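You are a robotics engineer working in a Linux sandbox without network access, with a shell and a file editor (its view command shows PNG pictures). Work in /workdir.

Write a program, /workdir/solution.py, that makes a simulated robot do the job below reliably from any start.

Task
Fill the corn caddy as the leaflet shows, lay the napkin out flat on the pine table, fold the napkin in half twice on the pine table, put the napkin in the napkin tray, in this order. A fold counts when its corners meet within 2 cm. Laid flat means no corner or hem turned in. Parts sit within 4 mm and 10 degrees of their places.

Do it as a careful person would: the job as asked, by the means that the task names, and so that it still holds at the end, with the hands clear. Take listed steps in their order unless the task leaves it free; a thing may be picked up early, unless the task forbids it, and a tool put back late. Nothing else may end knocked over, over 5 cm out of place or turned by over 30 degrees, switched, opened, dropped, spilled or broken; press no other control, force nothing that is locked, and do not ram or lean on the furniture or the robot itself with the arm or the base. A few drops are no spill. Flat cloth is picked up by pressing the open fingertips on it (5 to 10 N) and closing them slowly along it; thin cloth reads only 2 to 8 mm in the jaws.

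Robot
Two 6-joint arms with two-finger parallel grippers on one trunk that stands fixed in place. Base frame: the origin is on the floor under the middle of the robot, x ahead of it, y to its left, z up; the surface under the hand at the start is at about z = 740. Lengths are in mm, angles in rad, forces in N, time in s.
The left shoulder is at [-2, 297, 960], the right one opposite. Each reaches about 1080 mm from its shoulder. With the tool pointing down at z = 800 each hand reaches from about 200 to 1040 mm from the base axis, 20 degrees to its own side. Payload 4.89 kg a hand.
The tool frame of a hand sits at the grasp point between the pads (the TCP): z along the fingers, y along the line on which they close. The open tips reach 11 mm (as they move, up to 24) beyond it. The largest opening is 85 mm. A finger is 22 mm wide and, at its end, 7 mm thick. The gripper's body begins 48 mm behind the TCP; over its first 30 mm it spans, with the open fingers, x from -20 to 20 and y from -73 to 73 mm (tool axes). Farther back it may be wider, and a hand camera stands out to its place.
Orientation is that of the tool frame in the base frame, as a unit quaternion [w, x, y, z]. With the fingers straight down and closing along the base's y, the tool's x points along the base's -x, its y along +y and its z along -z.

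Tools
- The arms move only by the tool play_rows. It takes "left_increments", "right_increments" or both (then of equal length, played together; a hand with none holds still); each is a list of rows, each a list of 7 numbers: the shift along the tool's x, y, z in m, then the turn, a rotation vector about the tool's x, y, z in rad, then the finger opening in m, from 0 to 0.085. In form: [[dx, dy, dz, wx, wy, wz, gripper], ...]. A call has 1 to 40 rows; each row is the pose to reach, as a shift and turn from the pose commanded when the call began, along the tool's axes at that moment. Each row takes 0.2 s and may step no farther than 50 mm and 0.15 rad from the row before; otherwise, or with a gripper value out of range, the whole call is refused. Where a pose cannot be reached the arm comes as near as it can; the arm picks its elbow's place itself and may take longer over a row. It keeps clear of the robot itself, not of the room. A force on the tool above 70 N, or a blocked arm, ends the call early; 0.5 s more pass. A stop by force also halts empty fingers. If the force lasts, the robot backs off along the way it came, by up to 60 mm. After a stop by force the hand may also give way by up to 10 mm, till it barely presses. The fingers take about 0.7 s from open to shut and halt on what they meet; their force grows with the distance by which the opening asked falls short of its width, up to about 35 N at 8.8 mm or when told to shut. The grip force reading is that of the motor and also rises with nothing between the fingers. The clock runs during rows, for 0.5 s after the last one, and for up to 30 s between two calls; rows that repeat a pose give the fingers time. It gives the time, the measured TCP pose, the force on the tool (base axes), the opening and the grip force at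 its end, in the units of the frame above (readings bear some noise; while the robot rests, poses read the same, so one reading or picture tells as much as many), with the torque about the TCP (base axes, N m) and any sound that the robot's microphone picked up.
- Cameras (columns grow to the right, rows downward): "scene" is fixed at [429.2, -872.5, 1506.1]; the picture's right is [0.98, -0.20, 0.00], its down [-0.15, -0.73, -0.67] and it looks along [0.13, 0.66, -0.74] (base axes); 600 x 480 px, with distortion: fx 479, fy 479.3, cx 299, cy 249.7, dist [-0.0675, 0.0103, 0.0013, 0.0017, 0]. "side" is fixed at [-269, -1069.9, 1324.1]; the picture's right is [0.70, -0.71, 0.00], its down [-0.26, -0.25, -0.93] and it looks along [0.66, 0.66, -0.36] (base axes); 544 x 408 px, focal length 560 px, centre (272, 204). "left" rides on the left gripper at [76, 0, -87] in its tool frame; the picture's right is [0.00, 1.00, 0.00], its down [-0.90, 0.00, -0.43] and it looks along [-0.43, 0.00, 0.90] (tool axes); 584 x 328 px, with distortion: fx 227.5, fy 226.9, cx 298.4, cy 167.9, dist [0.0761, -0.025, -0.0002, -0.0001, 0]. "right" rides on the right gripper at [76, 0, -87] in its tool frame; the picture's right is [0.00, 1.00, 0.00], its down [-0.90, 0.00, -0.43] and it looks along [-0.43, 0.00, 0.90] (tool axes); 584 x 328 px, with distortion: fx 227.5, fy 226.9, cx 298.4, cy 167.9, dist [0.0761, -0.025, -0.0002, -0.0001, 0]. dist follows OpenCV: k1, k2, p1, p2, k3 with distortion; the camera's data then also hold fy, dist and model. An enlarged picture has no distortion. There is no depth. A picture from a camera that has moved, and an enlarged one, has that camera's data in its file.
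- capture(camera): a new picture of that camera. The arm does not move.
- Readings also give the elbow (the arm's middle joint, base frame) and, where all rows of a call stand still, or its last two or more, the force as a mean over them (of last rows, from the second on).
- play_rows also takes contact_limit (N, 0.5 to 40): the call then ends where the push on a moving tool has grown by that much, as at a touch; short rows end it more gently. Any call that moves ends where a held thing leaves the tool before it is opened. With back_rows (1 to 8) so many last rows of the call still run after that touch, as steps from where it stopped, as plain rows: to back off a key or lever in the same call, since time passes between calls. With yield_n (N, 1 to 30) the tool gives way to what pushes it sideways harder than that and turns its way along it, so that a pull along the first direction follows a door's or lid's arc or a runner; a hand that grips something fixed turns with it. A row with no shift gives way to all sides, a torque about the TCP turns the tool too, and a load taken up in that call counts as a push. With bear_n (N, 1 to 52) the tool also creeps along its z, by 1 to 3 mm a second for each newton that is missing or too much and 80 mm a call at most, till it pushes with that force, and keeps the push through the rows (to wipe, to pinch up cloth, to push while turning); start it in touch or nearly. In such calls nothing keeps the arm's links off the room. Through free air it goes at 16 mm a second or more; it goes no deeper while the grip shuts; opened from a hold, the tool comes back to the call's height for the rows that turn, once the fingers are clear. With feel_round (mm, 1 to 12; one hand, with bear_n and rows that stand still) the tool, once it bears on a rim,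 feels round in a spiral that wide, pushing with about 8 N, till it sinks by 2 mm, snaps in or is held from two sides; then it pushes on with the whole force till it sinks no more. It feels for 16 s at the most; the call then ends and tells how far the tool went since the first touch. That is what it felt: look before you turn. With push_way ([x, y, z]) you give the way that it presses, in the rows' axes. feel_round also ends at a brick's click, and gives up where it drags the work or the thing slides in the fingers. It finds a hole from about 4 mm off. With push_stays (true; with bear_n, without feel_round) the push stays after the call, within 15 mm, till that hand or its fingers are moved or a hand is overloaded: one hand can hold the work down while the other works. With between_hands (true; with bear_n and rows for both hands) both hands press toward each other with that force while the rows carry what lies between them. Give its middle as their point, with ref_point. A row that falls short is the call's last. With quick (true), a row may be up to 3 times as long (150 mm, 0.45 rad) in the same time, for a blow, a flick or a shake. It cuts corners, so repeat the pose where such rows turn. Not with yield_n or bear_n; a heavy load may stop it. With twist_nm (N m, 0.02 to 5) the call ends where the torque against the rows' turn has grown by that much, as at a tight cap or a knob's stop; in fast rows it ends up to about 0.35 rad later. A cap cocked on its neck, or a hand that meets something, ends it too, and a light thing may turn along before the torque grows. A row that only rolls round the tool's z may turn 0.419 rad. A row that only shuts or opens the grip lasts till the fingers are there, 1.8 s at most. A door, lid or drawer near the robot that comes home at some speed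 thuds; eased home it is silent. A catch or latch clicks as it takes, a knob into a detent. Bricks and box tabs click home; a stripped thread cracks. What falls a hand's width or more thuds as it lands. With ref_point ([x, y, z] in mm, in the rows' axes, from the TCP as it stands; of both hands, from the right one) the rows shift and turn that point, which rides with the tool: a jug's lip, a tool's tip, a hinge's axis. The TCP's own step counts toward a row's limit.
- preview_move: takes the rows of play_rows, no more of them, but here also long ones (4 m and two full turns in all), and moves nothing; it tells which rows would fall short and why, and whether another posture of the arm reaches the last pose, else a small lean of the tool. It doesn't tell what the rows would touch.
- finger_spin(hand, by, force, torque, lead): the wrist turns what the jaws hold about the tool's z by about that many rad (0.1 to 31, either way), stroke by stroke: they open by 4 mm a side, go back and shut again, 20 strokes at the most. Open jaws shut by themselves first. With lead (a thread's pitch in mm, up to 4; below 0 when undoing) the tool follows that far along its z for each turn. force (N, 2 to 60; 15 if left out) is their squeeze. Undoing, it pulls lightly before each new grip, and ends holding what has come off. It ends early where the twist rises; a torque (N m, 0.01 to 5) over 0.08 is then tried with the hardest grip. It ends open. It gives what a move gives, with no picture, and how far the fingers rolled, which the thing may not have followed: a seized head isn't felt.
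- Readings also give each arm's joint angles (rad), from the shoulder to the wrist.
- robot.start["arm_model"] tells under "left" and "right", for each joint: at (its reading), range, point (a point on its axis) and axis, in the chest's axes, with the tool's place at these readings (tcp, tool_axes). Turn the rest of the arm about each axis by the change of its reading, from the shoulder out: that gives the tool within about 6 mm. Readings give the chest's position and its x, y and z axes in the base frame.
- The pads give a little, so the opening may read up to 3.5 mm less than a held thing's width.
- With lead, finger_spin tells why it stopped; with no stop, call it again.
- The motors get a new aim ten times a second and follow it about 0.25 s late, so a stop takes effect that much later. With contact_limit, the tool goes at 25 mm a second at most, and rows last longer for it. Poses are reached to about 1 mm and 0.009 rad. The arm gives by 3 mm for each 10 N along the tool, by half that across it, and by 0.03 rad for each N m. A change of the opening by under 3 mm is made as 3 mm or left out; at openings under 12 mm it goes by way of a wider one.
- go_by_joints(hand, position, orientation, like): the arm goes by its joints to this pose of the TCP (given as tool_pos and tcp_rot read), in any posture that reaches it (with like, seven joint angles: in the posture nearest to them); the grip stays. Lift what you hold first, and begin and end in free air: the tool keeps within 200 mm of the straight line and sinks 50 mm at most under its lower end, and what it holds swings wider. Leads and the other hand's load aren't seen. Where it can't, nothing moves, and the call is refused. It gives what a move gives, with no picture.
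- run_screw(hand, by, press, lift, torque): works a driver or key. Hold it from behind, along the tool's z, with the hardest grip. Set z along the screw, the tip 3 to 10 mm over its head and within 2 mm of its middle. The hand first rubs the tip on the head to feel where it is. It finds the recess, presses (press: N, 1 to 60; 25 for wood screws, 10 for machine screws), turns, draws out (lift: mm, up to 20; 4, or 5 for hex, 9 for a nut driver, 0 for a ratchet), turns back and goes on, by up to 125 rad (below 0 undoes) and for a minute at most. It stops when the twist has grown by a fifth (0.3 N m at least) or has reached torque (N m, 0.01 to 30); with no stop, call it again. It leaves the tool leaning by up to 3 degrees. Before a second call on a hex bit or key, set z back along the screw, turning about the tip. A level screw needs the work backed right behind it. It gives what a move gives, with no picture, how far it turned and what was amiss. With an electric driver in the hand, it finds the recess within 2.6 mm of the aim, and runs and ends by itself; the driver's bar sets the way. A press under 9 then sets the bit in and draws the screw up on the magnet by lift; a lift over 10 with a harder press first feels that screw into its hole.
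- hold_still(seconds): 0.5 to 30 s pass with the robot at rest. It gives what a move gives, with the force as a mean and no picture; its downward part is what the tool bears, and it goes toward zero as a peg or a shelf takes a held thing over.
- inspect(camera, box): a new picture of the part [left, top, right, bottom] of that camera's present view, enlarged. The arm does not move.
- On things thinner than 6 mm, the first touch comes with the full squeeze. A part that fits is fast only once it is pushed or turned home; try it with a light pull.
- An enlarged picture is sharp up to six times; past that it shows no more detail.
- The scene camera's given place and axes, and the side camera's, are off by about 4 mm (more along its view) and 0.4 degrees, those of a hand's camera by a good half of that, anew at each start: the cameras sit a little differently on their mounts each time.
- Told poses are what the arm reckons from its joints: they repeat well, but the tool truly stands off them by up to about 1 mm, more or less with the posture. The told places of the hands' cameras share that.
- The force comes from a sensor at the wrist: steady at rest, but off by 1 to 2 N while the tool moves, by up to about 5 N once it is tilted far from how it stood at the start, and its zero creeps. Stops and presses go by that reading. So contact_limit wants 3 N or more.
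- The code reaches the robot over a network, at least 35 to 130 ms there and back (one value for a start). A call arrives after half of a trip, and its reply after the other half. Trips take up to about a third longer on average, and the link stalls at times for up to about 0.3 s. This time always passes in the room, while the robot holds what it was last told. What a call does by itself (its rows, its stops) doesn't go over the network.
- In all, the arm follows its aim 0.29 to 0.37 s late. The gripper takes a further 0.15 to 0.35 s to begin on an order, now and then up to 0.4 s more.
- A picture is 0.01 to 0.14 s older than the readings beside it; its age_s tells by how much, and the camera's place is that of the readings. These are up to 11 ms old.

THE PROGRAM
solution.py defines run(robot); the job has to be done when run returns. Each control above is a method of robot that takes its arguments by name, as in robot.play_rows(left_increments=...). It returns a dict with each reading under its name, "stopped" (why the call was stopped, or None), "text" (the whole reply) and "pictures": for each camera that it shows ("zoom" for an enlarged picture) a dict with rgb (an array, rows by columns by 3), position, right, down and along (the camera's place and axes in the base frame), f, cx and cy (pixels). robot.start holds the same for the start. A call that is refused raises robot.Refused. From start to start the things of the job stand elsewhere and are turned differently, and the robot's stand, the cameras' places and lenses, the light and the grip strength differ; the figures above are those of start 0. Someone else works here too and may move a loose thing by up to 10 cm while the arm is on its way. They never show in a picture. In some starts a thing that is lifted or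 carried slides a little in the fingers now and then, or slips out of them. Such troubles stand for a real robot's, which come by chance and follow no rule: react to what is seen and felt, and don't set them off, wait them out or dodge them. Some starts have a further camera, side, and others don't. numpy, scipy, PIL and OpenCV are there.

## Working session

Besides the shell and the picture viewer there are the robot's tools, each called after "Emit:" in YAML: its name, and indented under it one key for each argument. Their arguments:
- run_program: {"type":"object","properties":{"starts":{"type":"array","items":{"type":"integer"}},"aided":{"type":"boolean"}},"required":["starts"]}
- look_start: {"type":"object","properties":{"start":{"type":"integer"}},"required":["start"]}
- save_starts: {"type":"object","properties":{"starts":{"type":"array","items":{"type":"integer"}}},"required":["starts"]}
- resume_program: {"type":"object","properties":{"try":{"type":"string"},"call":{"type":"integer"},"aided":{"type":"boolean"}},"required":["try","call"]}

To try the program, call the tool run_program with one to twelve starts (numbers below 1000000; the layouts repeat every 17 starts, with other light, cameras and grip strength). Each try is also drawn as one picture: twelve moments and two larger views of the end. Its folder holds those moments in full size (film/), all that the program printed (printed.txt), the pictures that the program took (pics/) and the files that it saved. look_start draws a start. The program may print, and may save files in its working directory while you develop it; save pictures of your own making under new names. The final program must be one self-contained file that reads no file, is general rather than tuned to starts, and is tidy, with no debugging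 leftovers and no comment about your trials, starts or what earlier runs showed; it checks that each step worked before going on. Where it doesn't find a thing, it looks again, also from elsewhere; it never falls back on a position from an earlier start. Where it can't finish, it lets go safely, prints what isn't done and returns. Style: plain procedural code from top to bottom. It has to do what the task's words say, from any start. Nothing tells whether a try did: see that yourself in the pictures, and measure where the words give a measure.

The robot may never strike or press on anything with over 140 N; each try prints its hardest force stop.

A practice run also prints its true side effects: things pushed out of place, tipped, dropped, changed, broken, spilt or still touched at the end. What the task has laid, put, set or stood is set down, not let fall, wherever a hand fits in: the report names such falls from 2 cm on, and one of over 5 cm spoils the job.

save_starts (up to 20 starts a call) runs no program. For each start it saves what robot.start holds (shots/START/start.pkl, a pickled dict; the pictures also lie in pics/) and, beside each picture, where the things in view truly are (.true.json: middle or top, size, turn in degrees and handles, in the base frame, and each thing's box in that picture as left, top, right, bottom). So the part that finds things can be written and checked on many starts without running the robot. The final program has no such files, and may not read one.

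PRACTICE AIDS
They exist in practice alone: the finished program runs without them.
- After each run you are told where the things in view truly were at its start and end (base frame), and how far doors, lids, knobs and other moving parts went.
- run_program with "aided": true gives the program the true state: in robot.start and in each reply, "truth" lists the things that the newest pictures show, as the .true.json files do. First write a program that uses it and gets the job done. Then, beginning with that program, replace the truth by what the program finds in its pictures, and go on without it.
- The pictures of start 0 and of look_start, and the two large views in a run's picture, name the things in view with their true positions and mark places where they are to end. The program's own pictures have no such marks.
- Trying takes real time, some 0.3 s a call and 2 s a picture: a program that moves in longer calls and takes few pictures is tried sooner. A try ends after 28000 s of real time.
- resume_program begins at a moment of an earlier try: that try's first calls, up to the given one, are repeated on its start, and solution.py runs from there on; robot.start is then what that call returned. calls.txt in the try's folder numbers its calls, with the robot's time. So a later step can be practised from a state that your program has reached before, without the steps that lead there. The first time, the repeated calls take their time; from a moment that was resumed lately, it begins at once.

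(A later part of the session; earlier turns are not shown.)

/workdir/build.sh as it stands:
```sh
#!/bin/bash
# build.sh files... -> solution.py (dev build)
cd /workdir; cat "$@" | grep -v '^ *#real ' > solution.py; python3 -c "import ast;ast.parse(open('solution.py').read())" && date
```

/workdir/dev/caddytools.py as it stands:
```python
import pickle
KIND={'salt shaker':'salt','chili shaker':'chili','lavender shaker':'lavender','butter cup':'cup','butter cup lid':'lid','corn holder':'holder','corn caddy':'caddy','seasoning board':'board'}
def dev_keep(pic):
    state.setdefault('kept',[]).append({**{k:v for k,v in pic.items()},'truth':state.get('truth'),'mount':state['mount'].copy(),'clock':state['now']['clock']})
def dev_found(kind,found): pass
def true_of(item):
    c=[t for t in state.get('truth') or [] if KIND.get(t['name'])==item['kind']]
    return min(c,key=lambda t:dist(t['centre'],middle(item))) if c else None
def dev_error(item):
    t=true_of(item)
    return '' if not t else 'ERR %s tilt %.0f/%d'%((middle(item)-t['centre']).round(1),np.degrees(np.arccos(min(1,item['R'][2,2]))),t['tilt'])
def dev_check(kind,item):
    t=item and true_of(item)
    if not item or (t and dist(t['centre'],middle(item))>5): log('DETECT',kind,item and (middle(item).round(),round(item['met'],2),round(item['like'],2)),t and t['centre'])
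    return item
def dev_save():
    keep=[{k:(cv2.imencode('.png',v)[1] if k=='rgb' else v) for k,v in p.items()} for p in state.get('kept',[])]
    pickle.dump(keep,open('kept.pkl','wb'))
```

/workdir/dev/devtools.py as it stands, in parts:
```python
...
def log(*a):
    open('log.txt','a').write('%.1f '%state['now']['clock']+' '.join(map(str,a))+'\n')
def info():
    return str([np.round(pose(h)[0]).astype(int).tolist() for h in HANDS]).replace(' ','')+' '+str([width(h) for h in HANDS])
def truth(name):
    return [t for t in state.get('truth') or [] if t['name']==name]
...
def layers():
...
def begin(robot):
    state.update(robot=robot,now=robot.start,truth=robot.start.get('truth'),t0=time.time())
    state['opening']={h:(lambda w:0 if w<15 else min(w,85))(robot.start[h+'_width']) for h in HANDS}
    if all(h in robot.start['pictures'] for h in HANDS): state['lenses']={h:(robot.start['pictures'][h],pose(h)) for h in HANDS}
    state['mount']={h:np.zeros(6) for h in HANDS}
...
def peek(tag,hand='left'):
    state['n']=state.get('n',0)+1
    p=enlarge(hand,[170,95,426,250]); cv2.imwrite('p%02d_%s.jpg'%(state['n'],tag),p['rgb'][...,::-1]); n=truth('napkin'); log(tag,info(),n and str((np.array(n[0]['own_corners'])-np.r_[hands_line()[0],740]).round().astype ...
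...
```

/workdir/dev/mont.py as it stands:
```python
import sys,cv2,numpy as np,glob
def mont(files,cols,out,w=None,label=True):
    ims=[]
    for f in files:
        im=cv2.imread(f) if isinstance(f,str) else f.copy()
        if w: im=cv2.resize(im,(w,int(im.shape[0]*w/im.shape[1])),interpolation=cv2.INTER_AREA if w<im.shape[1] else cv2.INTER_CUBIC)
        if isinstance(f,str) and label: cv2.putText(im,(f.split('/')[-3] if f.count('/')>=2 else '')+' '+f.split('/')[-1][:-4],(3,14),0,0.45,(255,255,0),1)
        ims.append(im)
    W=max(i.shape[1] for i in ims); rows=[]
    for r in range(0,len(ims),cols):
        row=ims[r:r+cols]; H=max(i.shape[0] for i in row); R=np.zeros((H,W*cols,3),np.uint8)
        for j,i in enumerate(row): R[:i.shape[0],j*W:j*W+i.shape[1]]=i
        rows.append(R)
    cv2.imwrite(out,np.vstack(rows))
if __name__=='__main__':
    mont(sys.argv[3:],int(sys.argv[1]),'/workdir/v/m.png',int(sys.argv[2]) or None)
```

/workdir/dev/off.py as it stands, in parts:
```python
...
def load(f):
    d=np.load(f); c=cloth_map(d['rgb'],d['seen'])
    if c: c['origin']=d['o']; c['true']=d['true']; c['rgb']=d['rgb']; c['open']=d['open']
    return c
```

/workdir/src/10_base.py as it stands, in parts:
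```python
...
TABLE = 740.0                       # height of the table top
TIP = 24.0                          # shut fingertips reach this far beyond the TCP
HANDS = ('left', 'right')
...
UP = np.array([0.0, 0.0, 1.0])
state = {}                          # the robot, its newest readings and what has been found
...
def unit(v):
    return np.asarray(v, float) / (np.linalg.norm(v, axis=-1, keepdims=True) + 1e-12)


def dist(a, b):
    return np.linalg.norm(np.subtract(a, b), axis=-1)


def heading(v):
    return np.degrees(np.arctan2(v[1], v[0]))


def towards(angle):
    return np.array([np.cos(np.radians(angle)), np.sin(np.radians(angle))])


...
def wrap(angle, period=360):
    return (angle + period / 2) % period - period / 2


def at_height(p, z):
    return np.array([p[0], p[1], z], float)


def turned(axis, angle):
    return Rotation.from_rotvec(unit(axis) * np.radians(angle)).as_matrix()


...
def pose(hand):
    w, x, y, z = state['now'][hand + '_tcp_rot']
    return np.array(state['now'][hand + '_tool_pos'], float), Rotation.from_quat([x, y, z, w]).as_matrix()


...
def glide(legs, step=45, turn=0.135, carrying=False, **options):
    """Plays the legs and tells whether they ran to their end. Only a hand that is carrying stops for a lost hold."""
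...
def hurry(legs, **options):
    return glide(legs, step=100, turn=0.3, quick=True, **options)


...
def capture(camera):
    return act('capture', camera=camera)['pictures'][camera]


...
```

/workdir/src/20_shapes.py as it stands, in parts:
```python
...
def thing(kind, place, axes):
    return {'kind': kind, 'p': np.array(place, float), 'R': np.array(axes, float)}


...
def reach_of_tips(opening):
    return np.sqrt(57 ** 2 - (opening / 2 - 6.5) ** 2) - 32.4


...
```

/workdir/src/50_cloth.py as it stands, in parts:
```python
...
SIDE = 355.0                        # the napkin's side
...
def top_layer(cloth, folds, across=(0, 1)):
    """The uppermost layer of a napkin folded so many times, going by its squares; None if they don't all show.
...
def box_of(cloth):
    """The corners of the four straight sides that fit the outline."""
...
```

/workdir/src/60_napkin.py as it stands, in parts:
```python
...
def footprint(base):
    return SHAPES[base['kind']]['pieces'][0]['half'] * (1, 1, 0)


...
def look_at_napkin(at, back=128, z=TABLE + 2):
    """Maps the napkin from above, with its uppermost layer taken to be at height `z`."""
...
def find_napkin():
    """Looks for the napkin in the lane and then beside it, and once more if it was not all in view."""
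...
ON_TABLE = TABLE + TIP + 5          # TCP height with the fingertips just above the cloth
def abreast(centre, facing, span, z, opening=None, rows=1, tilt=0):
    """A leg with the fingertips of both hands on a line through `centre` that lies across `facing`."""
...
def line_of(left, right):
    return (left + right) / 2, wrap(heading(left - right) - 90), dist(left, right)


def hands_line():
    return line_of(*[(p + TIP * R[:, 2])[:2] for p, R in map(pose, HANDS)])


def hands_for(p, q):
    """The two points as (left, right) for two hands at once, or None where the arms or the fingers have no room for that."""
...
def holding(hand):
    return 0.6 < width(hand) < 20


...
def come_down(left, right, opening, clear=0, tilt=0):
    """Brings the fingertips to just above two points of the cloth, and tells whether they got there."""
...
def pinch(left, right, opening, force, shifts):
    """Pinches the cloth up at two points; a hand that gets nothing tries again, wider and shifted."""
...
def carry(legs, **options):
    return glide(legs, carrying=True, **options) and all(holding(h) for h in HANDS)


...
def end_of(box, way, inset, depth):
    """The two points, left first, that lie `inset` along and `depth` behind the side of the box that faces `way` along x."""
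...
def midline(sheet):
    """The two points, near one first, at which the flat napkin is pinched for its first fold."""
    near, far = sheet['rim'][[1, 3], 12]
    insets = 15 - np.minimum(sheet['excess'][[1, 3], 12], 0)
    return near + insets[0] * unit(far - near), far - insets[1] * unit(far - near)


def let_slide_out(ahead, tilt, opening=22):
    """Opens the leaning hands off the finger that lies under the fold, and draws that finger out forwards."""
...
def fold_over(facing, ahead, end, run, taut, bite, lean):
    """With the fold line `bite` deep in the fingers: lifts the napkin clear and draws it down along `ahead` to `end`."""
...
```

```bash
cd /workdir; cp src/60_napkin.py dev/nap_v3.py
cat >> dev/devtools.py <<'E'
def scene(robot,no):
    import glob
    begin(robot); state['lenses']={h:(capture(h),pose(h)) for h in HANDS}
    t=json.load(open(glob.glob(f'/workdir/shots/{no}/pics/*scene*.true.json')[0])); t=t if isinstance(t,list) else t.get('things',t)
    get=lambda n,k:[x for x in t if x['name']==n and k in x][0]
    mk=lambda kind,x,extra=0:thing(kind,at_height(x['centre'],TABLE),turned(UP,x['yaw']+extra))
    state['edge']=get('pine table','top')['top'][0]-399
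    state['tray']=mk('tray',get('napkin tray','centre')); state['tray']['R']=turned(UP,wrap(get('napkin tray','centre')['yaw'],90))
    state['caddy']=mk('caddy',get('corn caddy','centre')); state['board']=[mk('board',get('seasoning board','centre'))]
    low=max(b['p'][1]+np.abs(b['R'][1])@footprint(b) for b in (state['caddy'],*state['board'])); tray=state['tray']
    state['lane']=np.array([state['edge']+234,(low+tray['p'][1]-np.abs(tray['R'][1])@footprint(tray))/2])
    log('scene',state['edge'],state['lane'],[(b['p'].round(),(np.abs(b['R'])@footprint(b)).round()) for b in (state['caddy'],*state['board'],tray)])
def rel():
    n=truth('napkin')
    return n and str((np.array(n[0]['own_corners'])-(state['edge']+4,round(state['lane'][1]),740)).round().astype(int).tolist()).replace(' ','')
E
cat > dev/p2.py <<'E'

OVERHANG = 25

def slide_to_edge(box):
    points, inward = end_of(box, -1, 18, OVERHANG + 9)
    centre, _, span = line_of(*points)
    ends = [np.array([state['edge'] + 10, centre[1] + side * span / 2]) for side in (1, -1)]
    if not come_down(*points, 0, 1): return None
    glide([{**{h: () for h in HANDS}, 'rows': 4}, abreast(*line_of(*ends), ON_TABLE + 1, rows=6), {h: () for h in HANDS}], bear_n=6)
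    return centre[1], span + 8

def take_by_faces(y, span, lean):
    edge = np.array([state['edge'] + 4, y])
    opening = 32 / np.sin(np.radians(lean))
    def at(x, z, opening=None, rows=1): return abreast(edge + (x, 0), 0, span, z + TIP, opening, rows, lean)
    back = 50 * np.tan(np.radians(lean))
    x = 13 - lean / 4.5
    hurry([{h: (at_height(pose(h)[0], 815),) for h in HANDS}, at(x - back, 790, opening, 2), at(x - back, 779, rows=2)])
    glide([at(x, 729, rows=4), at(x, 729)])
    peek('under')
    glide([at(x - 3, 746, rows=3), at(2, 749, 13, 5), at(2, 749, 0, 3)])
    peek('faces')
    return all(holding(h) for h in HANDS)

def fold_back(lean):
    centre, _, span = hands_line()
    def at(x, z, tilt, rows=1): return abreast(np.array([state['edge'] + 4 + x, centre[1]]), 0, span, z + TIP, None, rows, tilt)
    ok = carry([at(8, 790, lean, 2), at(10, 1000, 10), at(-25, 1085, 0, 2), at(-25, 1085, 0, 3)])
    peek('hang')
    ok = ok and carry([at(-25, 1055, 0), at(60, 1035, -10, 3), at(190, 955, -20, 4), at(303, 840, -30, 5), at(303, 840, -30, 1)])
    peek('out'); log(rel())
    ok = ok and carry([at(200, 880, 0, 4), at(110, 850, 15, 3), at(60, 800, 25, 3), at(37, 753, 30, 3)])
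    peek('back'); log(rel())
    let_slide_out(np.array([-1.0, 0]), 30)

def to_tray(way):
    centre, was, span = hands_line()
    tray, facing = state['tray']['p'][:2], heading(state['tray']['R'][:, 0])
    ahead = way * towards(facing)
    def over_tray(forward, z, lean, rows):
        return abreast(tray + forward * ahead, facing, span - 1, z, None, rows, -way * lean)
    held = carry([abreast(centre + (10, 0), was, span, 815, rows=2, tilt=30), abreast(centre + (70, 0), was, span - 1, 975, tilt=15),
                  over_tray(-160, 975, 15, 1), over_tray(-150, 935, 15, 3)])
    peek('thang')
    held = held and carry([over_tray(-100, 922, 20, 2), over_tray(-50, 885, 25, 2), over_tray(0, 835, 25, 2),
                            over_tray(45, 798, 20, 2), over_tray(66, ON_TABLE + 13, 20, 2)])
    peek('in')
    let_slide_out(ahead, 20, 30)
    cloth = look_at_napkin(tray, 50, TABLE + 13); log(rel())

def run(robot):
    scene(robot, 0)
    lean = 30
    cloth = find_napkin(); sheet = top_layer(cloth, 0)
    points = hands_for(*midline(sheet))
    along = unit(points[0] - points[1])
    pinch(*points, 42, 12, (-4 * along, 4 * along))
    _, facing, span = hands_line()
    fold_over(90 * np.sign(facing), towards(-90), state['lane'] + (-42, -50), 220, span + SIDE - 32 - dist(*points), 17, 30)
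    cloth = look_at_napkin(state['lane'] + (-30, 20), 110, TABLE + 4); log(rel())
    y, span = slide_to_edge(box_of(cloth) + cloth['origin']); log(info())
    log('FACES', take_by_faces(y, span, lean))
    fold_back(lean)
    cloth = look_at_napkin(np.array([state['edge'] + 110, y]), 50, TABLE + 7); log(rel())
    y, span = slide_to_edge(box_of(cloth) + cloth['origin']); log(info())
    log('FACES', take_by_faces(y, span, lean))
    to_tray(-1)
E
./build.sh src/*.py dev/devtools.py dev/caddytools.py dev/p2.py; python3 dev/names.py; python3 - <<'E'
import json,glob
t=json.load(open(glob.glob('/workdir/shots/0/pics/*scene*.true.json')[0])); t=t if isinstance(t,list) else t.get('things',t)
for x in t:
    if x['name'] in('corn caddy','seasoning board'): print(x)
E
grep -n "'caddy'\|'board'" src/20_shapes.py | head
```

```text
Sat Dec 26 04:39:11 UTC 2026
undefined glob 1924
unused ['optimize', 'on_plane', 'fill_caddy', 'put_napkin_away', 'startno', 'shot', 'scene_shot', 'corner_shots', 'resumed', 'tray_view', 'counter', 'dev_save']
{'name': 'corn caddy', 'centre': [457.0, -394.0, 756.0], 'size': [200.0, 140.0, 32.0], 'yaw': -80.0, 'tilt': 0, 'foot_top_z': [740.0, 772.0], 'box': [214, 283, 319, 393]}
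{'name': 'seasoning board', 'centre': [643.0, -370.0, 758.0], 'size': [230.0, 145.0, 37.0], 'yaw': -90.0, 'tilt': 0, 'foot_top_z': [740.0, 777.0], 'box': [308, 256, 413, 366]}
87:    'caddy': shape_of(slab(200, 140, 5, 'green'), ring((-70, 30), 17.7, 21.4, 'white'), ring((0, 30), 17.7, 21.4, 'red'),
90:    'board': shape_of(slab(230, 145, 11.5, 'brown'), post((-95, -36), 11.5, 37, 'brown'), post((95, -36), 11.5, 37, 'brown')),
```

Emit:
resume_program:
  try: "037_start0"
  call: 70
  aided: true

```text
start 0: the program ran to its end; ended at 203 s after 39 calls; force stops 0; side effects: none; picture: runs/038_start0/film.png
truly, at the start (base frame, mm): corn caddy middle [457.0, -394.0, 756.0], turned -80.0 degrees; salt shaker middle [637.0, -401.0, 784.0], turned -165.0 degrees; chili shaker middle [744.0, -370.0, 772.0], turned 136.0 degrees; lavender shaker middle [703.0, -433.0, 784.0], turned -21.0 degrees; butter cup middle [595.0, -543.0, 760.0], turned -45.0 degrees; butter cup lid middle [684.0, -265.0, 764.0], turned 136.0 degrees; corn holder middle [783.0, -440.0, 749.0], turned 35.0 degrees; corn holder middle [624.0, -292.0, 761.0], turned 129.0 degrees; napkin middle [598.0, -34.0, 761.0], its own corners [[598.0, -128.0, 741.0], [509.0, -51.0, 741.0], [674.0, 66.0, 742.0], [656.0, -24.0, 777.0]], 22% lying open; pine table top [748.0, -240.0, 740.0], turned 90.0 degrees; napkin tray top [516.0, 309.0, 746.0], turned -96.0 degrees; seasoning board middle [643.0, -370.0, 758.0], turned -90.0 degrees; napkin tray middle [516.0, 309.0, 755.0], turned -96.0 degrees
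truly, at the end (base frame, mm): corn caddy middle [457.0, -394.0, 756.0], turned -80.0 degrees; salt shaker middle [637.0, -401.0, 784.0], turned -165.0 degrees; chili shaker middle [744.0, -370.0, 772.0], turned 136.0 degrees; lavender shaker middle [703.0, -433.0, 784.0], turned -21.0 degrees; butter cup middle [595.0, -543.0, 760.0], turned -45.0 degrees; butter cup lid middle [684.0, -265.0, 764.0], turned 136.0 degrees; corn holder middle [783.0, -440.0, 749.0], turned 35.0 degrees; corn holder middle [624.0, -292.0, 761.0], turned 129.0 degrees; napkin middle [496.0, -7.0, 740.0], its own corners [[673.0, 80.0, 744.0], [342.0, 73.0, 711.0], [339.0, 72.0, 714.0], [668.0, 80.0, 744.0]], 48% lying open; pine table top [748.0, -240.0, 740.0], turned 90.0 degrees; napkin tray top [516.0, 309.0, 746.0], turned -96.0 degrees; seasoning board middle [643.0, -370.0, 758.0], turned -90.0 degrees; napkin tray middle [516.0, 309.0, 755.0], turned -96.0 degrees
```

```bash
cd /workdir; cat runs/038_start0/log.txt | cut -c1-220; python3 dev/mont.py 4 520 runs/038_start0/p*.jpg
```

```text
132.8 scene 349.0 [583.         -37.56920857] [(array([ 457., -394.,  740.]), array([ 86., 111.,   0.])), (array([ 643., -370.,  740.]), array([ 73., 115.,   0.])), (array([516., 309., 740.]), array([129., 129.,   0.]))]
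134.2 VIEW 1=0.98 (0.99) f2/2 z [1,6,1,1] real 6
144.2 pinch 42 12 [[386,-39,766],[704,-31,766]] [2.0, 2.0]
147.3 hang [[380,133,936],[702,133,932]] [2.0, 2.0] [[177,4,5],[-174,-6,8],[-176,-5,11],[172,3,5]] 79
155.4 VIEW 2=0.50   H [[-5,0,1],[2,2,0]] real 138
155.4 [[368,112,4],[12,112,1],[10,110,1],[363,112,5]]
160.9 [[360,57,765],[360,-84,766]] [0.0, 0.0]
164.5 under [[347,61,750],[347,-88,750]] [64.0, 64.0] [[324,89,4],[-27,88,-13],[-29,86,-13],[319,89,4]] 218
170.9 faces [[343,61,770],[343,-88,769]] [0.0, 0.0] [[328,88,4],[-22,87,-15],[-22,86,-13],[323,88,4]] 271
170.9 FACES False
174.4 hang [[329,59,1110],[329,-88,1109]] [0.0, 0.0] [[354,89,4],[4,88,-15],[4,87,-13],[349,89,5]] 287
174.4 out [[329,59,1110],[329,-88,1109]] [0.0, 0.0] [[354,89,4],[4,88,-15],[4,87,-13],[349,89,5]] 288
174.4 [[330,113,4],[-20,112,-15],[-20,111,-13],[325,113,5]]
174.4 back [[329,59,1110],[329,-88,1109]] [0.0, 0.0] [[354,89,4],[4,88,-15],[4,87,-13],[349,89,5]] 289
174.4 [[330,113,4],[-20,112,-15],[-20,111,-13],[325,113,5]]
179.2 VIEW 3=0.48   H [[-5,0,1],[0,1,-2]] real 303
179.2 [[330,113,4],[-20,112,-15],[-20,111,-13],[325,113,5]]
184.8 [[360,57,766],[360,-81,765]] [0.0, 0.0]
188.3 under [[348,61,750],[347,-86,750]] [64.0, 64.0] [[314,93,4],[-20,86,-29],[-24,85,-25],[309,93,4]] 370
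193.6 faces [[342,61,770],[343,-86,769]] [0.0, 0.0] [[318,93,4],[-13,86,-29],[-16,85,-26],[313,93,4]] 400
193.6 FACES False
198.1 thang [[668,365,934],[651,222,934]] [0.0, 0.0] [[7,-213,4],[-324,-220,-29],[-327,-221,-26],[2,-213,4]] 420
198.1 in [[668,365,934],[651,222,934]] [0.0, 0.0] [[7,-213,4],[-324,-220,-29],[-327,-221,-26],[2,-213,4]] 422
203.2 VIEW 4 none
203.2 [[320,118,4],[-11,111,-29],[-14,110,-26],[315,118,4]]
```

View /workdir/v/m.png

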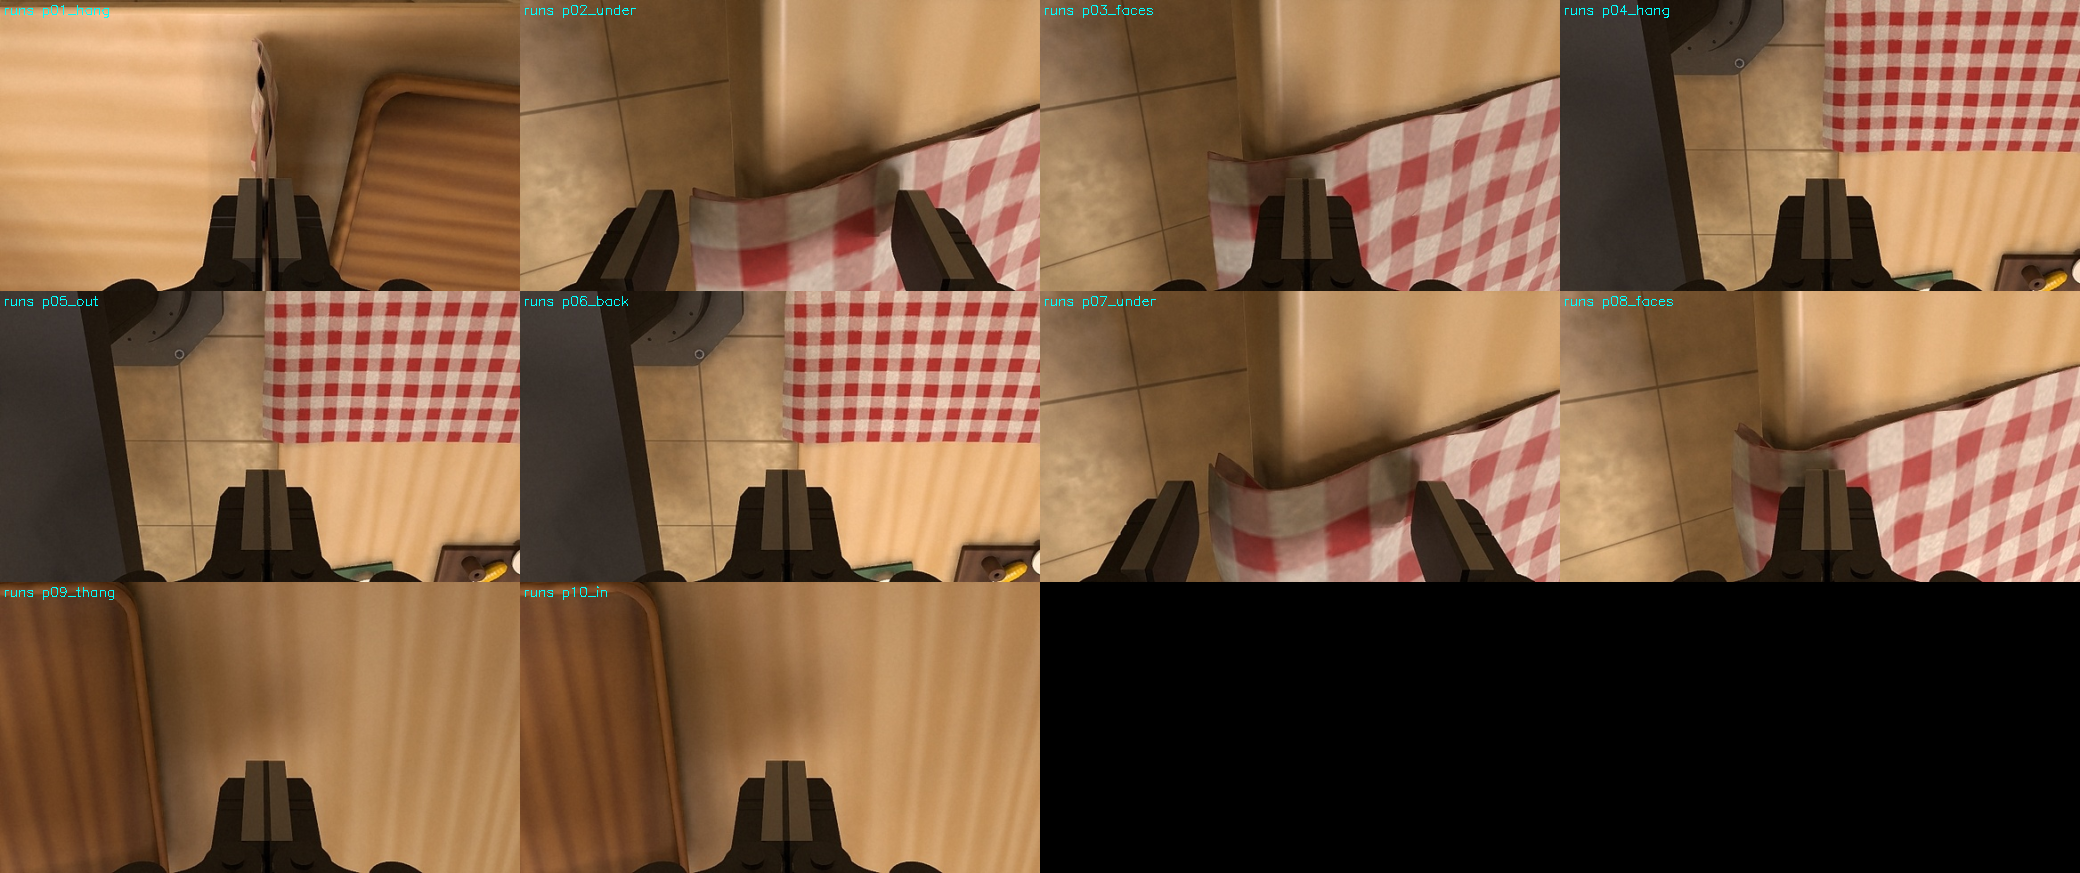

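```bash
cd /workdir; python3 - <<'E'
s=open('dev/p2.py').read()
a=s.index('OVERHANG = 25'); b=s.index('def fold_back')
s=s[:a]+'''OVERHANG = 19

def slide_to_edge(box):
    points, inward = end_of(box, -1, 18, OVERHANG + 8)
    centre, _, span = line_of(*points)
    ends = [np.array([state['edge'] + 12, centre[1] + side * span / 2]) for side in (1, -1)]
    if not come_down(*points, 0, 1): return None
    glide([{**{h: () for h in HANDS}, 'rows': 4}, abreast(*line_of(*ends), ON_TABLE + 1, rows=5), {h: () for h in HANDS}], bear_n=6)
    return centre[1], span + 8

def take_by_faces(y, span, lean):
    sin, cos = towards(90 - lean)
    wide = min(50 / sin, 85)
    def at(x, z, opening, rows=1, asked=None):
        short = TIP - reach_of_tips(opening)
        centre = np.array([state['edge'] + 4 + x + cos * opening / 2 + sin * short, y])
        return abreast(centre, 0, span, z + TIP + sin * opening / 2 - cos * short, opening if asked is None else asked, rows, lean)
    low = 748 - wide * sin
    hurry([{h: (at_height(pose(h)[0], 815),) for h in HANDS}, at(-12 - 50 * sin, low + 50 * cos + 10, wide, 2), at(-12 - 50 * sin, low + 50 * cos, wide, 2)])
    glide([at(-12, low, wide, 3), at(-4, low + 9, wide, 2)])
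    peek('under')
    glide([at(-4, 746, wide, 5), at(-2, 747, wide, 1)])
    peek('up')
    glide([at(0, 748, wide, 1, wide - 12), at(6, 751, 24, 4, 13), at(7, 752, 2, 2, 0), {h: () for h in HANDS}])
    peek('faces')
    return all(holding(h) for h in HANDS)

'''+s[b:]
s=s.replace("lean = 30\n","lean = 45\n")
s=s.replace("log('FACES', take_by_faces(y, span, lean))\n    fold_back","if not take_by_faces(y, span, lean): return\n    fold_back")
s=s.replace("log('FACES', take_by_faces(y, span, lean))\n    to_tray","if not take_by_faces(y, span, lean): return\n    to_tray")
s=s.replace("at(8, 790, lean, 2)","at(12, 790, lean, 2)")
open('dev/p2.py','w').write(s)
E
./build.sh src/*.py dev/devtools.py dev/caddytools.py dev/p2.py; grep -n "def reach_of_tips" -A3 src/20_shapes.py
```

```text
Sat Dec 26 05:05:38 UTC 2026
129:def reach_of_tips(opening):
130-    return np.sqrt(57 ** 2 - (opening / 2 - 6.5) ** 2) - 32.4
131-
132-
```

Emit:
resume_program:
  try: "037_start0"
  call: 70
  aided: true

```text
start 0: the program ran to its end; ended at 211 s after 46 calls; force stops 0; side effects: none; picture: runs/039_start0/film.png
truly, at the start (base frame, mm): corn caddy middle [457.0, -394.0, 756.0], turned -80.0 degrees; salt shaker middle [637.0, -401.0, 784.0], turned -165.0 degrees; chili shaker middle [744.0, -370.0, 772.0], turned 136.0 degrees; lavender shaker middle [703.0, -433.0, 784.0], turned -21.0 degrees; butter cup middle [595.0, -543.0, 760.0], turned -45.0 degrees; butter cup lid middle [684.0, -265.0, 764.0], turned 136.0 degrees; corn holder middle [783.0, -440.0, 749.0], turned 35.0 degrees; corn holder middle [624.0, -292.0, 761.0], turned 129.0 degrees; napkin middle [598.0, -34.0, 761.0], its own corners [[598.0, -128.0, 741.0], [509.0, -51.0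, 741.0], [674.0, 66.0, 742.0], [656.0, -24.0, 777.0]], 22% lying open; pine table top [748.0, -240.0, 740.0], turned 90.0 degrees; napkin tray top [516.0, 309.0, 746.0], turned -96.0 degrees; seasoning board middle [643.0, -370.0, 758.0], turned -90.0 degrees; napkin tray middle [516.0, 309.0, 755.0], turned -96.0 degrees
truly, at the end (base frame, mm): corn caddy middle [457.0, -394.0, 756.0], turned -80.0 degrees; salt shaker middle [637.0, -401.0, 784.0], turned -165.0 degrees; chili shaker middle [744.0, -370.0, 772.0], turned 136.0 degrees; lavender shaker middle [703.0, -433.0, 784.0], turned -21.0 degrees; butter cup middle [595.0, -543.0, 760.0], turned -45.0 degrees; butter cup lid middle [684.0, -265.0, 764.0], turned 136.0 degrees; corn holder middle [783.0, -440.0, 749.0], turned 35.0 degrees; corn holder middle [624.0, -292.0, 761.0], turned 129.0 degrees; napkin middle [597.0, 278.0, 763.0], its own corners [[516.0, 409.0, 747.0], [688.0, 169.0, 741.0], [684.0, 170.0, 743.0], [511.0, 398.0, 747.0]], 28% lying open; pine table top [748.0, -240.0, 740.0], turned 90.0 degrees; napkin tray top [516.0, 309.0, 746.0], turned -96.0 degrees; seasoning board middle [643.0, -370.0, 758.0], turned -90.0 degrees; napkin tray middle [516.0, 309.0, 755.0], turned -96.0 degrees
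```

```bash
cd /workdir; cat runs/039_start0/log.txt | cut -c1-220; python3 dev/mont.py 4 520 runs/039_start0/p*.jpg
```

```text
132.8 scene 349.0 [583.         -37.56920857] [(array([ 457., -394.,  740.]), array([ 86., 111.,   0.])), (array([ 643., -370.,  740.]), array([ 73., 115.,   0.])), (array([516., 309., 740.]), array([129., 129.,   0.]))]
134.2 VIEW 1=0.98 (0.99) f2/2 z [1,6,1,1] real 7
146.3 pinch 42 12 [[387,-38,765],[705,-31,765]] [2.0, 2.0]
149.5 hang [[380,133,935],[701,131,934]] [2.0, 2.0] [[178,1,7],[-173,-2,7],[-177,-2,10],[172,-1,6]] 141
157.5 VIEW 2=0.50   H [[-5,1,1],[2,3,0]] real 209
157.5 [[367,112,4],[11,114,1],[9,111,1],[362,113,5]]
162.9 [[362,58,766],[362,-82,766]] [0.0, 0.0]
166.3 under [[350,62,739],[346,-87,742]] [71.3, 70.8] [[326,92,4],[-29,88,-8],[-30,85,-8],[320,93,4]] 265
168.4 up [[364,62,784],[364,-88,784]] [71.3, 70.8] [[310,92,4],[-41,85,19],[-44,82,22],[304,93,4]] 282
170.9 faces [[344,61,770],[343,-87,772]] [2.0, 2.0] [[331,92,4],[-13,83,25],[-12,79,25],[325,93,4]] 309
174.4 hang [[329,60,1109],[330,-87,1108]] [2.0, 2.0] [[33,106,12],[-1,81,364],[0,77,362],[23,97,6]] 360
178.1 out [[668,61,859],[667,-87,860]] [2.0, 2.0] [[-296,113,1],[10,83,115],[9,78,113],[-299,99,2]] 395
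178.1 [[6,138,1],[312,108,115],[311,103,113],[3,124,2]]
181.5 back [[378,61,774],[378,-88,775]] [2.0, 2.0] [[-31,113,1],[-9,82,29],[-8,78,28],[-34,100,2]] 446
181.5 [[6,138,1],[28,107,29],[29,103,28],[3,125,2]]
186.4 VIEW 3=0.27   Q32 [[-3,18,1],[3,-10,3],[7,-12,4],[-6,4,1]] real 483
186.4 [[6,138,1],[12,111,3],[16,108,4],[3,125,1]]
191.5 [[362,77,766],[362,-81,766]] [0.0, 0.0]
194.9 under [[348,81,741],[347,-87,741]] [70.8, 71.3] [[-29,100,-6],[-23,74,2],[-18,72,4],[-32,88,-1]] 547
197.0 up [[364,81,783],[364,-86,784]] [70.8, 71.3] [[-42,100,19],[-35,73,17],[-33,72,15],[-41,87,21]] 567
199.4 faces [[343,81,770],[344,-86,771]] [2.0, 1.5] [[-12,93,26],[-10,67,26],[-8,65,25],[-13,84,26]] 607
204.1 thang [[668,376,935],[651,211,934]] [2.0, 1.5] [[6,92,188],[23,-132,1],[18,-129,3],[4,83,190]] 681
206.0 stopped play_rows stopped in row 6 (right hand): the held thing left the tool; the commanded pose is now the
206.0 in [[526,391,844],[509,226,844]] [2.0, 0.0] [[2,92,98],[160,-141,1],[155,-139,3],[0,82,99]] 713
211.1 VIEW 4=0.27   H [[4,-1,-2],[-5,-11,0]] real 739
211.1 [[163,447,7],[335,207,1],[331,208,3],[158,436,7]]
```

View /workdir/v/m.png

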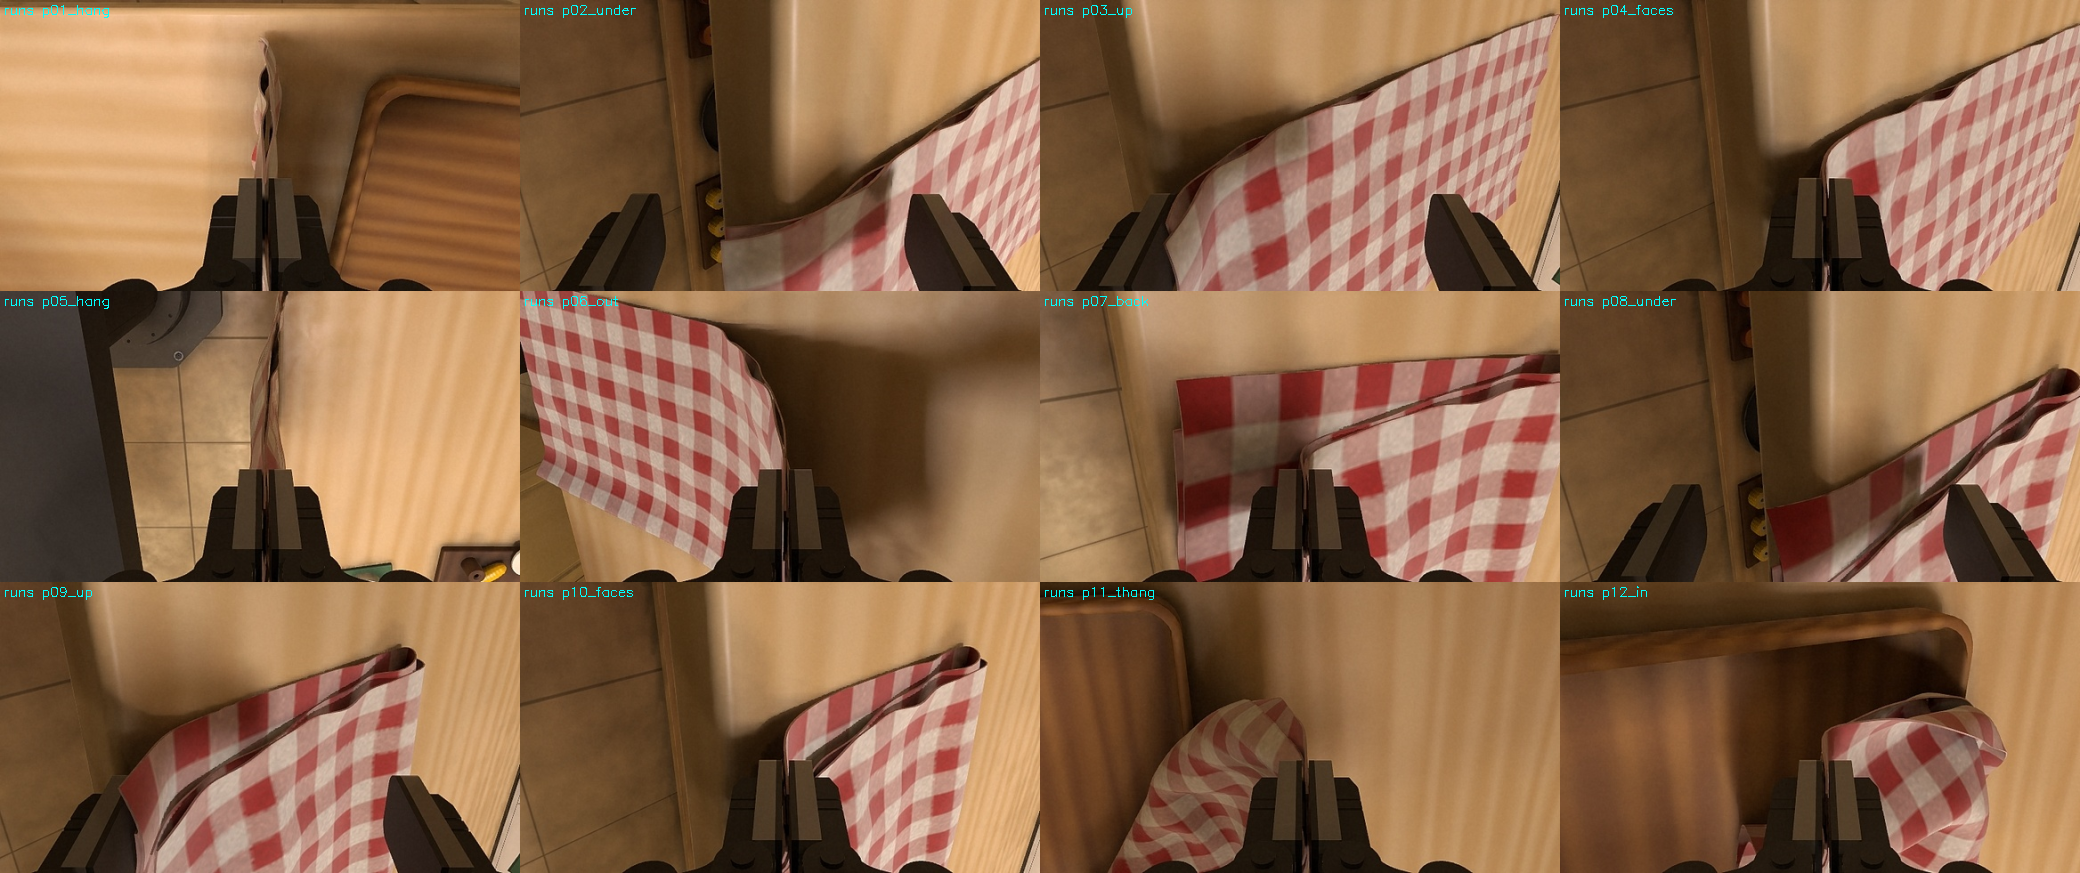

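```bash
cd /workdir
cat > dev/p2.py <<'E'

def corners_of(box):
    """near left, near right, far right, far left"""
    near, far = box[np.argsort(box[:, 0])[:2]], box[np.argsort(box[:, 0])[2:]]
    return np.array([*near[np.argsort(-near[:, 1])], *far[np.argsort(far[:, 1])]])

def within(box, k, first, second):
    return box[k] + first * unit(box[(k + 1) % 4] - box[k]) + second * unit(box[k - 1] - box[k])

def slide_to_edge(box, side, left, right, overhang):
    a, b = box[side], box[side + 1]
    turn = wrap(90 - heading(a - b))
    spin = turned(UP, turn)[:2, :2]
    moved = (box - left) @ spin.T + left
    shift = np.array([state['edge'] + 4 - overhang - moved[side, 0], 0])
    if not come_down(left, right, 0, 1): return None
    _, facing, span = line_of(left, right)
    steps = np.linspace(0, 1, 6 + int(abs(turn) / 12))[1:]
    glide([{**{h: () for h in HANDS}, 'rows': 4}] +
          [abreast(left + f * shift - towards(facing + f * turn + 90) * span / 2, facing + f * turn, span, ON_TABLE + 1) for f in steps] +
          [{h: () for h in HANDS}], turn=0.148, bear_n=6)
    return np.roll(moved + shift, -side, 0)

def take_by_faces(y, span, most, thick=0):
    def at(x, z, opening, lean, rows=1, asked=None):
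        sin, cos = towards(90 - lean)
        short = TIP - reach_of_tips(opening)
        centre = np.array([state['edge'] + 4 + x + cos * opening / 2 + sin * short, y])
        return abreast(centre, 0, span, z + TIP + sin * opening / 2 - cos * short, opening if asked is None else asked, rows, lean)
    wide = 85 if most < 40 else 72
    low = 748 + thick - wide * np.sin(np.radians(most))
    hurry([{h: (at_height(pose(h)[0], 815),) for h in HANDS}, at(-29, 790, wide, 12, 2), at(-29, 765, wide, 12, 1)])
    glide([at(-29, 728 + thick, wide, 19, 2), at(-12, low, wide, most, 4), at(-4, low + 3, wide, most, 2)])
    peek('under'); log(rel())
    glide([at(-4, 746, wide, most, 5), at(-2, 747, wide, most, 1),
           at(0, 748, wide, most, 1, wide - 12), at(6, 751, 24, most, 5, 13), at(7, 752, 2, most, 2, 0), {h: () for h in HANDS}])
    peek('faces'); peek('facesR','right'); log(rel())
    return all(holding(h) for h in HANDS)

def fold_away(box):
    centre, _, span = hands_line()
    end, facing, _ = line_of(box[3], box[2])
    end = end - 23 * towards(facing)
    def at(f, z, tilt, rows=1): return abreast(centre + f * (end - centre), f * facing, span + 2, z + TIP, None, rows, tilt)
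    ok = carry([at(0.1, 790, 30, 2), at(0.43, 885, 10, 4), at(0.53, 885, 0, 2), at(0.72, 850, -15, 3), at(0.87, 803, -25, 3), at(1, 755, -30, 3)])
    peek('over'); log(rel())
    let_slide_out(towards(facing), 30)

def to_tray(way):
    centre, was, span = hands_line()
    tray, facing = state['tray']['p'][:2], heading(state['tray']['R'][:, 0])
    ahead = way * towards(facing)
    def over_tray(forward, z, lean, rows):
        return abreast(tray + forward * ahead, facing, span, z, None, rows, -way * lean)
    held = carry([abreast(centre + (25, 0), was, span, 815, rows=2, tilt=30), abreast(centre + (110, 0), was, span, 975, tilt=15),
                  over_tray(-160, 975, 15, 1), over_tray(-150, 938, 15, 3)])
    peek('thang')
    held = held and carry([over_tray(-100, 925, 20, 2), over_tray(-50, 888, 25, 2), over_tray(0, 838, 25, 2),
                            over_tray(45, 800, 20, 2), over_tray(68, ON_TABLE + 15, 20, 2)])
    peek('in')
    let_slide_out(ahead, 20, 30)
    cloth = look_at_napkin(tray, 50, TABLE + 13); log(rel())

def run(robot):
    scene(robot, 0)
    lean = 32
    cloth = find_napkin(); sheet = top_layer(cloth, 0)
    points = hands_for(*midline(sheet))
    along = unit(points[0] - points[1])
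    pinch(*points, 42, 12, (-4 * along, 4 * along))
    _, facing, span = hands_line()
    fold_over(90 * np.sign(facing), towards(-90), state['lane'] + (-42, -50), 220, span + SIDE - 32 - dist(*points), 17, 30)
    cloth = look_at_napkin(state['lane'] + (-30, 20), 110, TABLE + 4); log(rel())
    box = corners_of(box_of(cloth) + cloth['origin'])
    box = slide_to_edge(box, 0, within(box, 0, 18, 25), within(box, 1, 25, 18), 16); log((box - (353, -38)).round().tolist())
    if not take_by_faces(box[:2, 1].mean(), dist(*box[:2]) - 30, lean): return
    fold_away(box)
    cloth = look_at_napkin(box[2:].mean(0) - (88, 0), 50, TABLE + 7); log(rel())
    box = corners_of(box_of(cloth) + cloth['origin'])
    box = slide_to_edge(box, 1, within(box, 0, 20, 32), within(box, 2, 28, 20), 16); log((box - (353, -38)).round().tolist())
    if not take_by_faces(box[1, 1] + 15 + 67, 134, lean, 5): return
    to_tray(-1)
E
./build.sh src/*.py dev/devtools.py dev/caddytools.py dev/p2.py; python3 dev/names.py
```

```text
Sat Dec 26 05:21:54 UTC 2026
undefined glob 1924
unused ['optimize', 'on_plane', 'fill_caddy', 'put_napkin_away', 'startno', 'shot', 'scene_shot', 'corner_shots', 'resumed', 'tray_view', 'counter', 'dev_save']
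```

Emit:
resume_program:
  try: "037_start0"
  call: 70
  aided: true

```text
start 0: the program ran to its end; ended at 208 s after 40 calls; force stops 0; side effects: none; picture: runs/040_start0/film.png
truly, at the start (base frame, mm): corn caddy middle [457.0, -394.0, 756.0], turned -80.0 degrees; salt shaker middle [637.0, -401.0, 784.0], turned -165.0 degrees; chili shaker middle [744.0, -370.0, 772.0], turned 136.0 degrees; lavender shaker middle [703.0, -433.0, 784.0], turned -21.0 degrees; butter cup middle [595.0, -543.0, 760.0], turned -45.0 degrees; butter cup lid middle [684.0, -265.0, 764.0], turned 136.0 degrees; corn holder middle [783.0, -440.0, 749.0], turned 35.0 degrees; corn holder middle [624.0, -292.0, 761.0], turned 129.0 degrees; napkin middle [598.0, -34.0, 761.0], its own corners [[598.0, -128.0, 741.0], [509.0, -51.0, 741.0], [674.0, 66.0, 742.0], [656.0, -24.0, 777.0]], 22% lying open; pine table top [748.0, -240.0, 740.0], turned 90.0 degrees; napkin tray top [516.0, 309.0, 746.0], turned -96.0 degrees; seasoning board middle [643.0, -370.0, 758.0], turned -90.0 degrees; napkin tray middle [516.0, 309.0, 755.0], turned -96.0 degrees
truly, at the end (base frame, mm): corn caddy middle [457.0, -394.0, 756.0], turned -80.0 degrees; salt shaker middle [637.0, -401.0, 784.0], turned -165.0 degrees; chili shaker middle [744.0, -370.0, 772.0], turned 136.0 degrees; lavender shaker middle [703.0, -433.0, 784.0], turned -21.0 degrees; butter cup middle [595.0, -543.0, 760.0], turned -45.0 degrees; butter cup lid middle [684.0, -265.0, 764.0], turned 136.0 degrees; corn holder middle [783.0, -440.0, 749.0], turned 35.0 degrees; corn holder middle [624.0, -292.0, 761.0], turned 129.0 degrees; napkin middle [515.0, 316.0, 749.0], its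 own corners [[591.0, 218.0, 749.0], [594.0, 233.0, 752.0], [586.0, 224.0, 753.0], [590.0, 223.0, 749.0]], 26% lying open; pine table top [748.0, -240.0, 740.0], turned 90.0 degrees; napkin tray top [516.0, 309.0, 746.0], turned -96.0 degrees; seasoning board middle [643.0, -370.0, 758.0], turned -90.0 degrees; napkin tray middle [516.0, 309.0, 755.0], turned -96.0 degrees
```

```bash
cd /workdir; cat runs/040_start0/log.txt | cut -c1-220; python3 dev/mont.py 4 520 runs/040_start0/p*.jpg
```

```text
132.8 scene 349.0 [583.         -37.56920857] [(array([ 457., -394.,  740.]), array([ 86., 111.,   0.])), (array([ 643., -370.,  740.]), array([ 73., 115.,   0.])), (array([516., 309., 740.]), array([129., 129.,   0.]))]
134.2 VIEW 1=0.98 (0.99) f2/2 z [1,6,1,1] real 7
144.4 pinch 42 12 [[386,-39,765],[705,-31,765]] [2.0, 2.0]
147.8 hang [[380,133,935],[702,134,932]] [2.0, 2.0] [[176,10,5],[-174,0,7],[-178,1,11],[171,8,5]] 94
155.8 VIEW 2=0.50   H [[-5,0,0],[3,3,0]] real 159
155.8 [[366,112,4],[11,113,1],[8,110,1],[361,112,4]]
161.2 [[-16.0, 113.0], [-16.0, -64.0], [338.0, -61.0], [338.0, 113.0]]
165.2 under [[378,60,738],[378,-86,738]] [85.3, 85.3] [[303,89,4],[-53,87,-3],[-55,84,-3],[298,88,4]] 219
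165.2 [[341,114,4],[-15,112,-3],[-17,109,-3],[336,113,4]]
169.1 faces [[348,60,773],[348,-87,774]] [2.0, 2.0] [[332,91,4],[-12,81,31],[-13,77,34],[327,90,4]] 249
169.1 facesR [[348,60,773],[348,-87,774]] [2.0, 2.0] [[332,91,4],[-12,81,31],[-13,77,34],[327,90,4]] 251
169.1 [[340,115,4],[-4,105,31],[-5,101,34],[335,114,4]]
173.6 over [[680,62,777],[679,-87,775]] [2.0, 2.0] [[36,86,4],[12,81,36],[13,77,37],[31,85,4]] 301
173.6 [[350,112,4],[326,107,36],[327,103,37],[345,111,4]]
179.2 VIEW 3=0.25   Q12 [[5,2,3],[-6,1,7],[0,-4,7],[0,2,3]] real 328
179.2 [[350,112,3],[339,111,7],[345,106,7],[345,112,3]]
186.7 [[-16.0, 134.0], [-16.0, -43.0], [158.0, -42.0], [163.0, 135.0]]
190.9 under [[378,68,743],[379,-66,743]] [85.3, 84.8] [[125,-80,3],[123,-70,7],[119,-77,7],[123,-75,3]] 417
190.9 [[163,-41,3],[161,-31,7],[157,-38,7],[161,-36,3]]
194.8 faces [[348,69,773],[348,-65,773]] [2.4, 2.8] [[157,-75,3],[154,-65,7],[150,-72,7],[155,-71,3]] 453
194.8 facesR [[348,69,773],[348,-65,773]] [2.4, 2.8] [[157,-75,3],[154,-65,7],[150,-72,7],[155,-71,3]] 455
194.8 [[165,-35,3],[162,-25,7],[158,-32,7],[163,-31,3]]
199.4 thang [[665,361,937],[651,228,936]] [2.4, 2.8] [[-3,-71,10],[5,-58,13],[7,-65,16],[-4,-66,9]] 534
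202.3 in [[448,384,782],[433,250,784]] [2.4, 2.8] [[142,-98,9],[145,-82,12],[137,-92,13],[141,-93,9]] 591
207.6 VIEW 4=0.27   Q16 [[1,-6,9],[4,8,12],[-4,0,13],[0,-2,9]] real 635
207.6 [[238,256,9],[241,271,12],[233,262,13],[237,261,9]]
```

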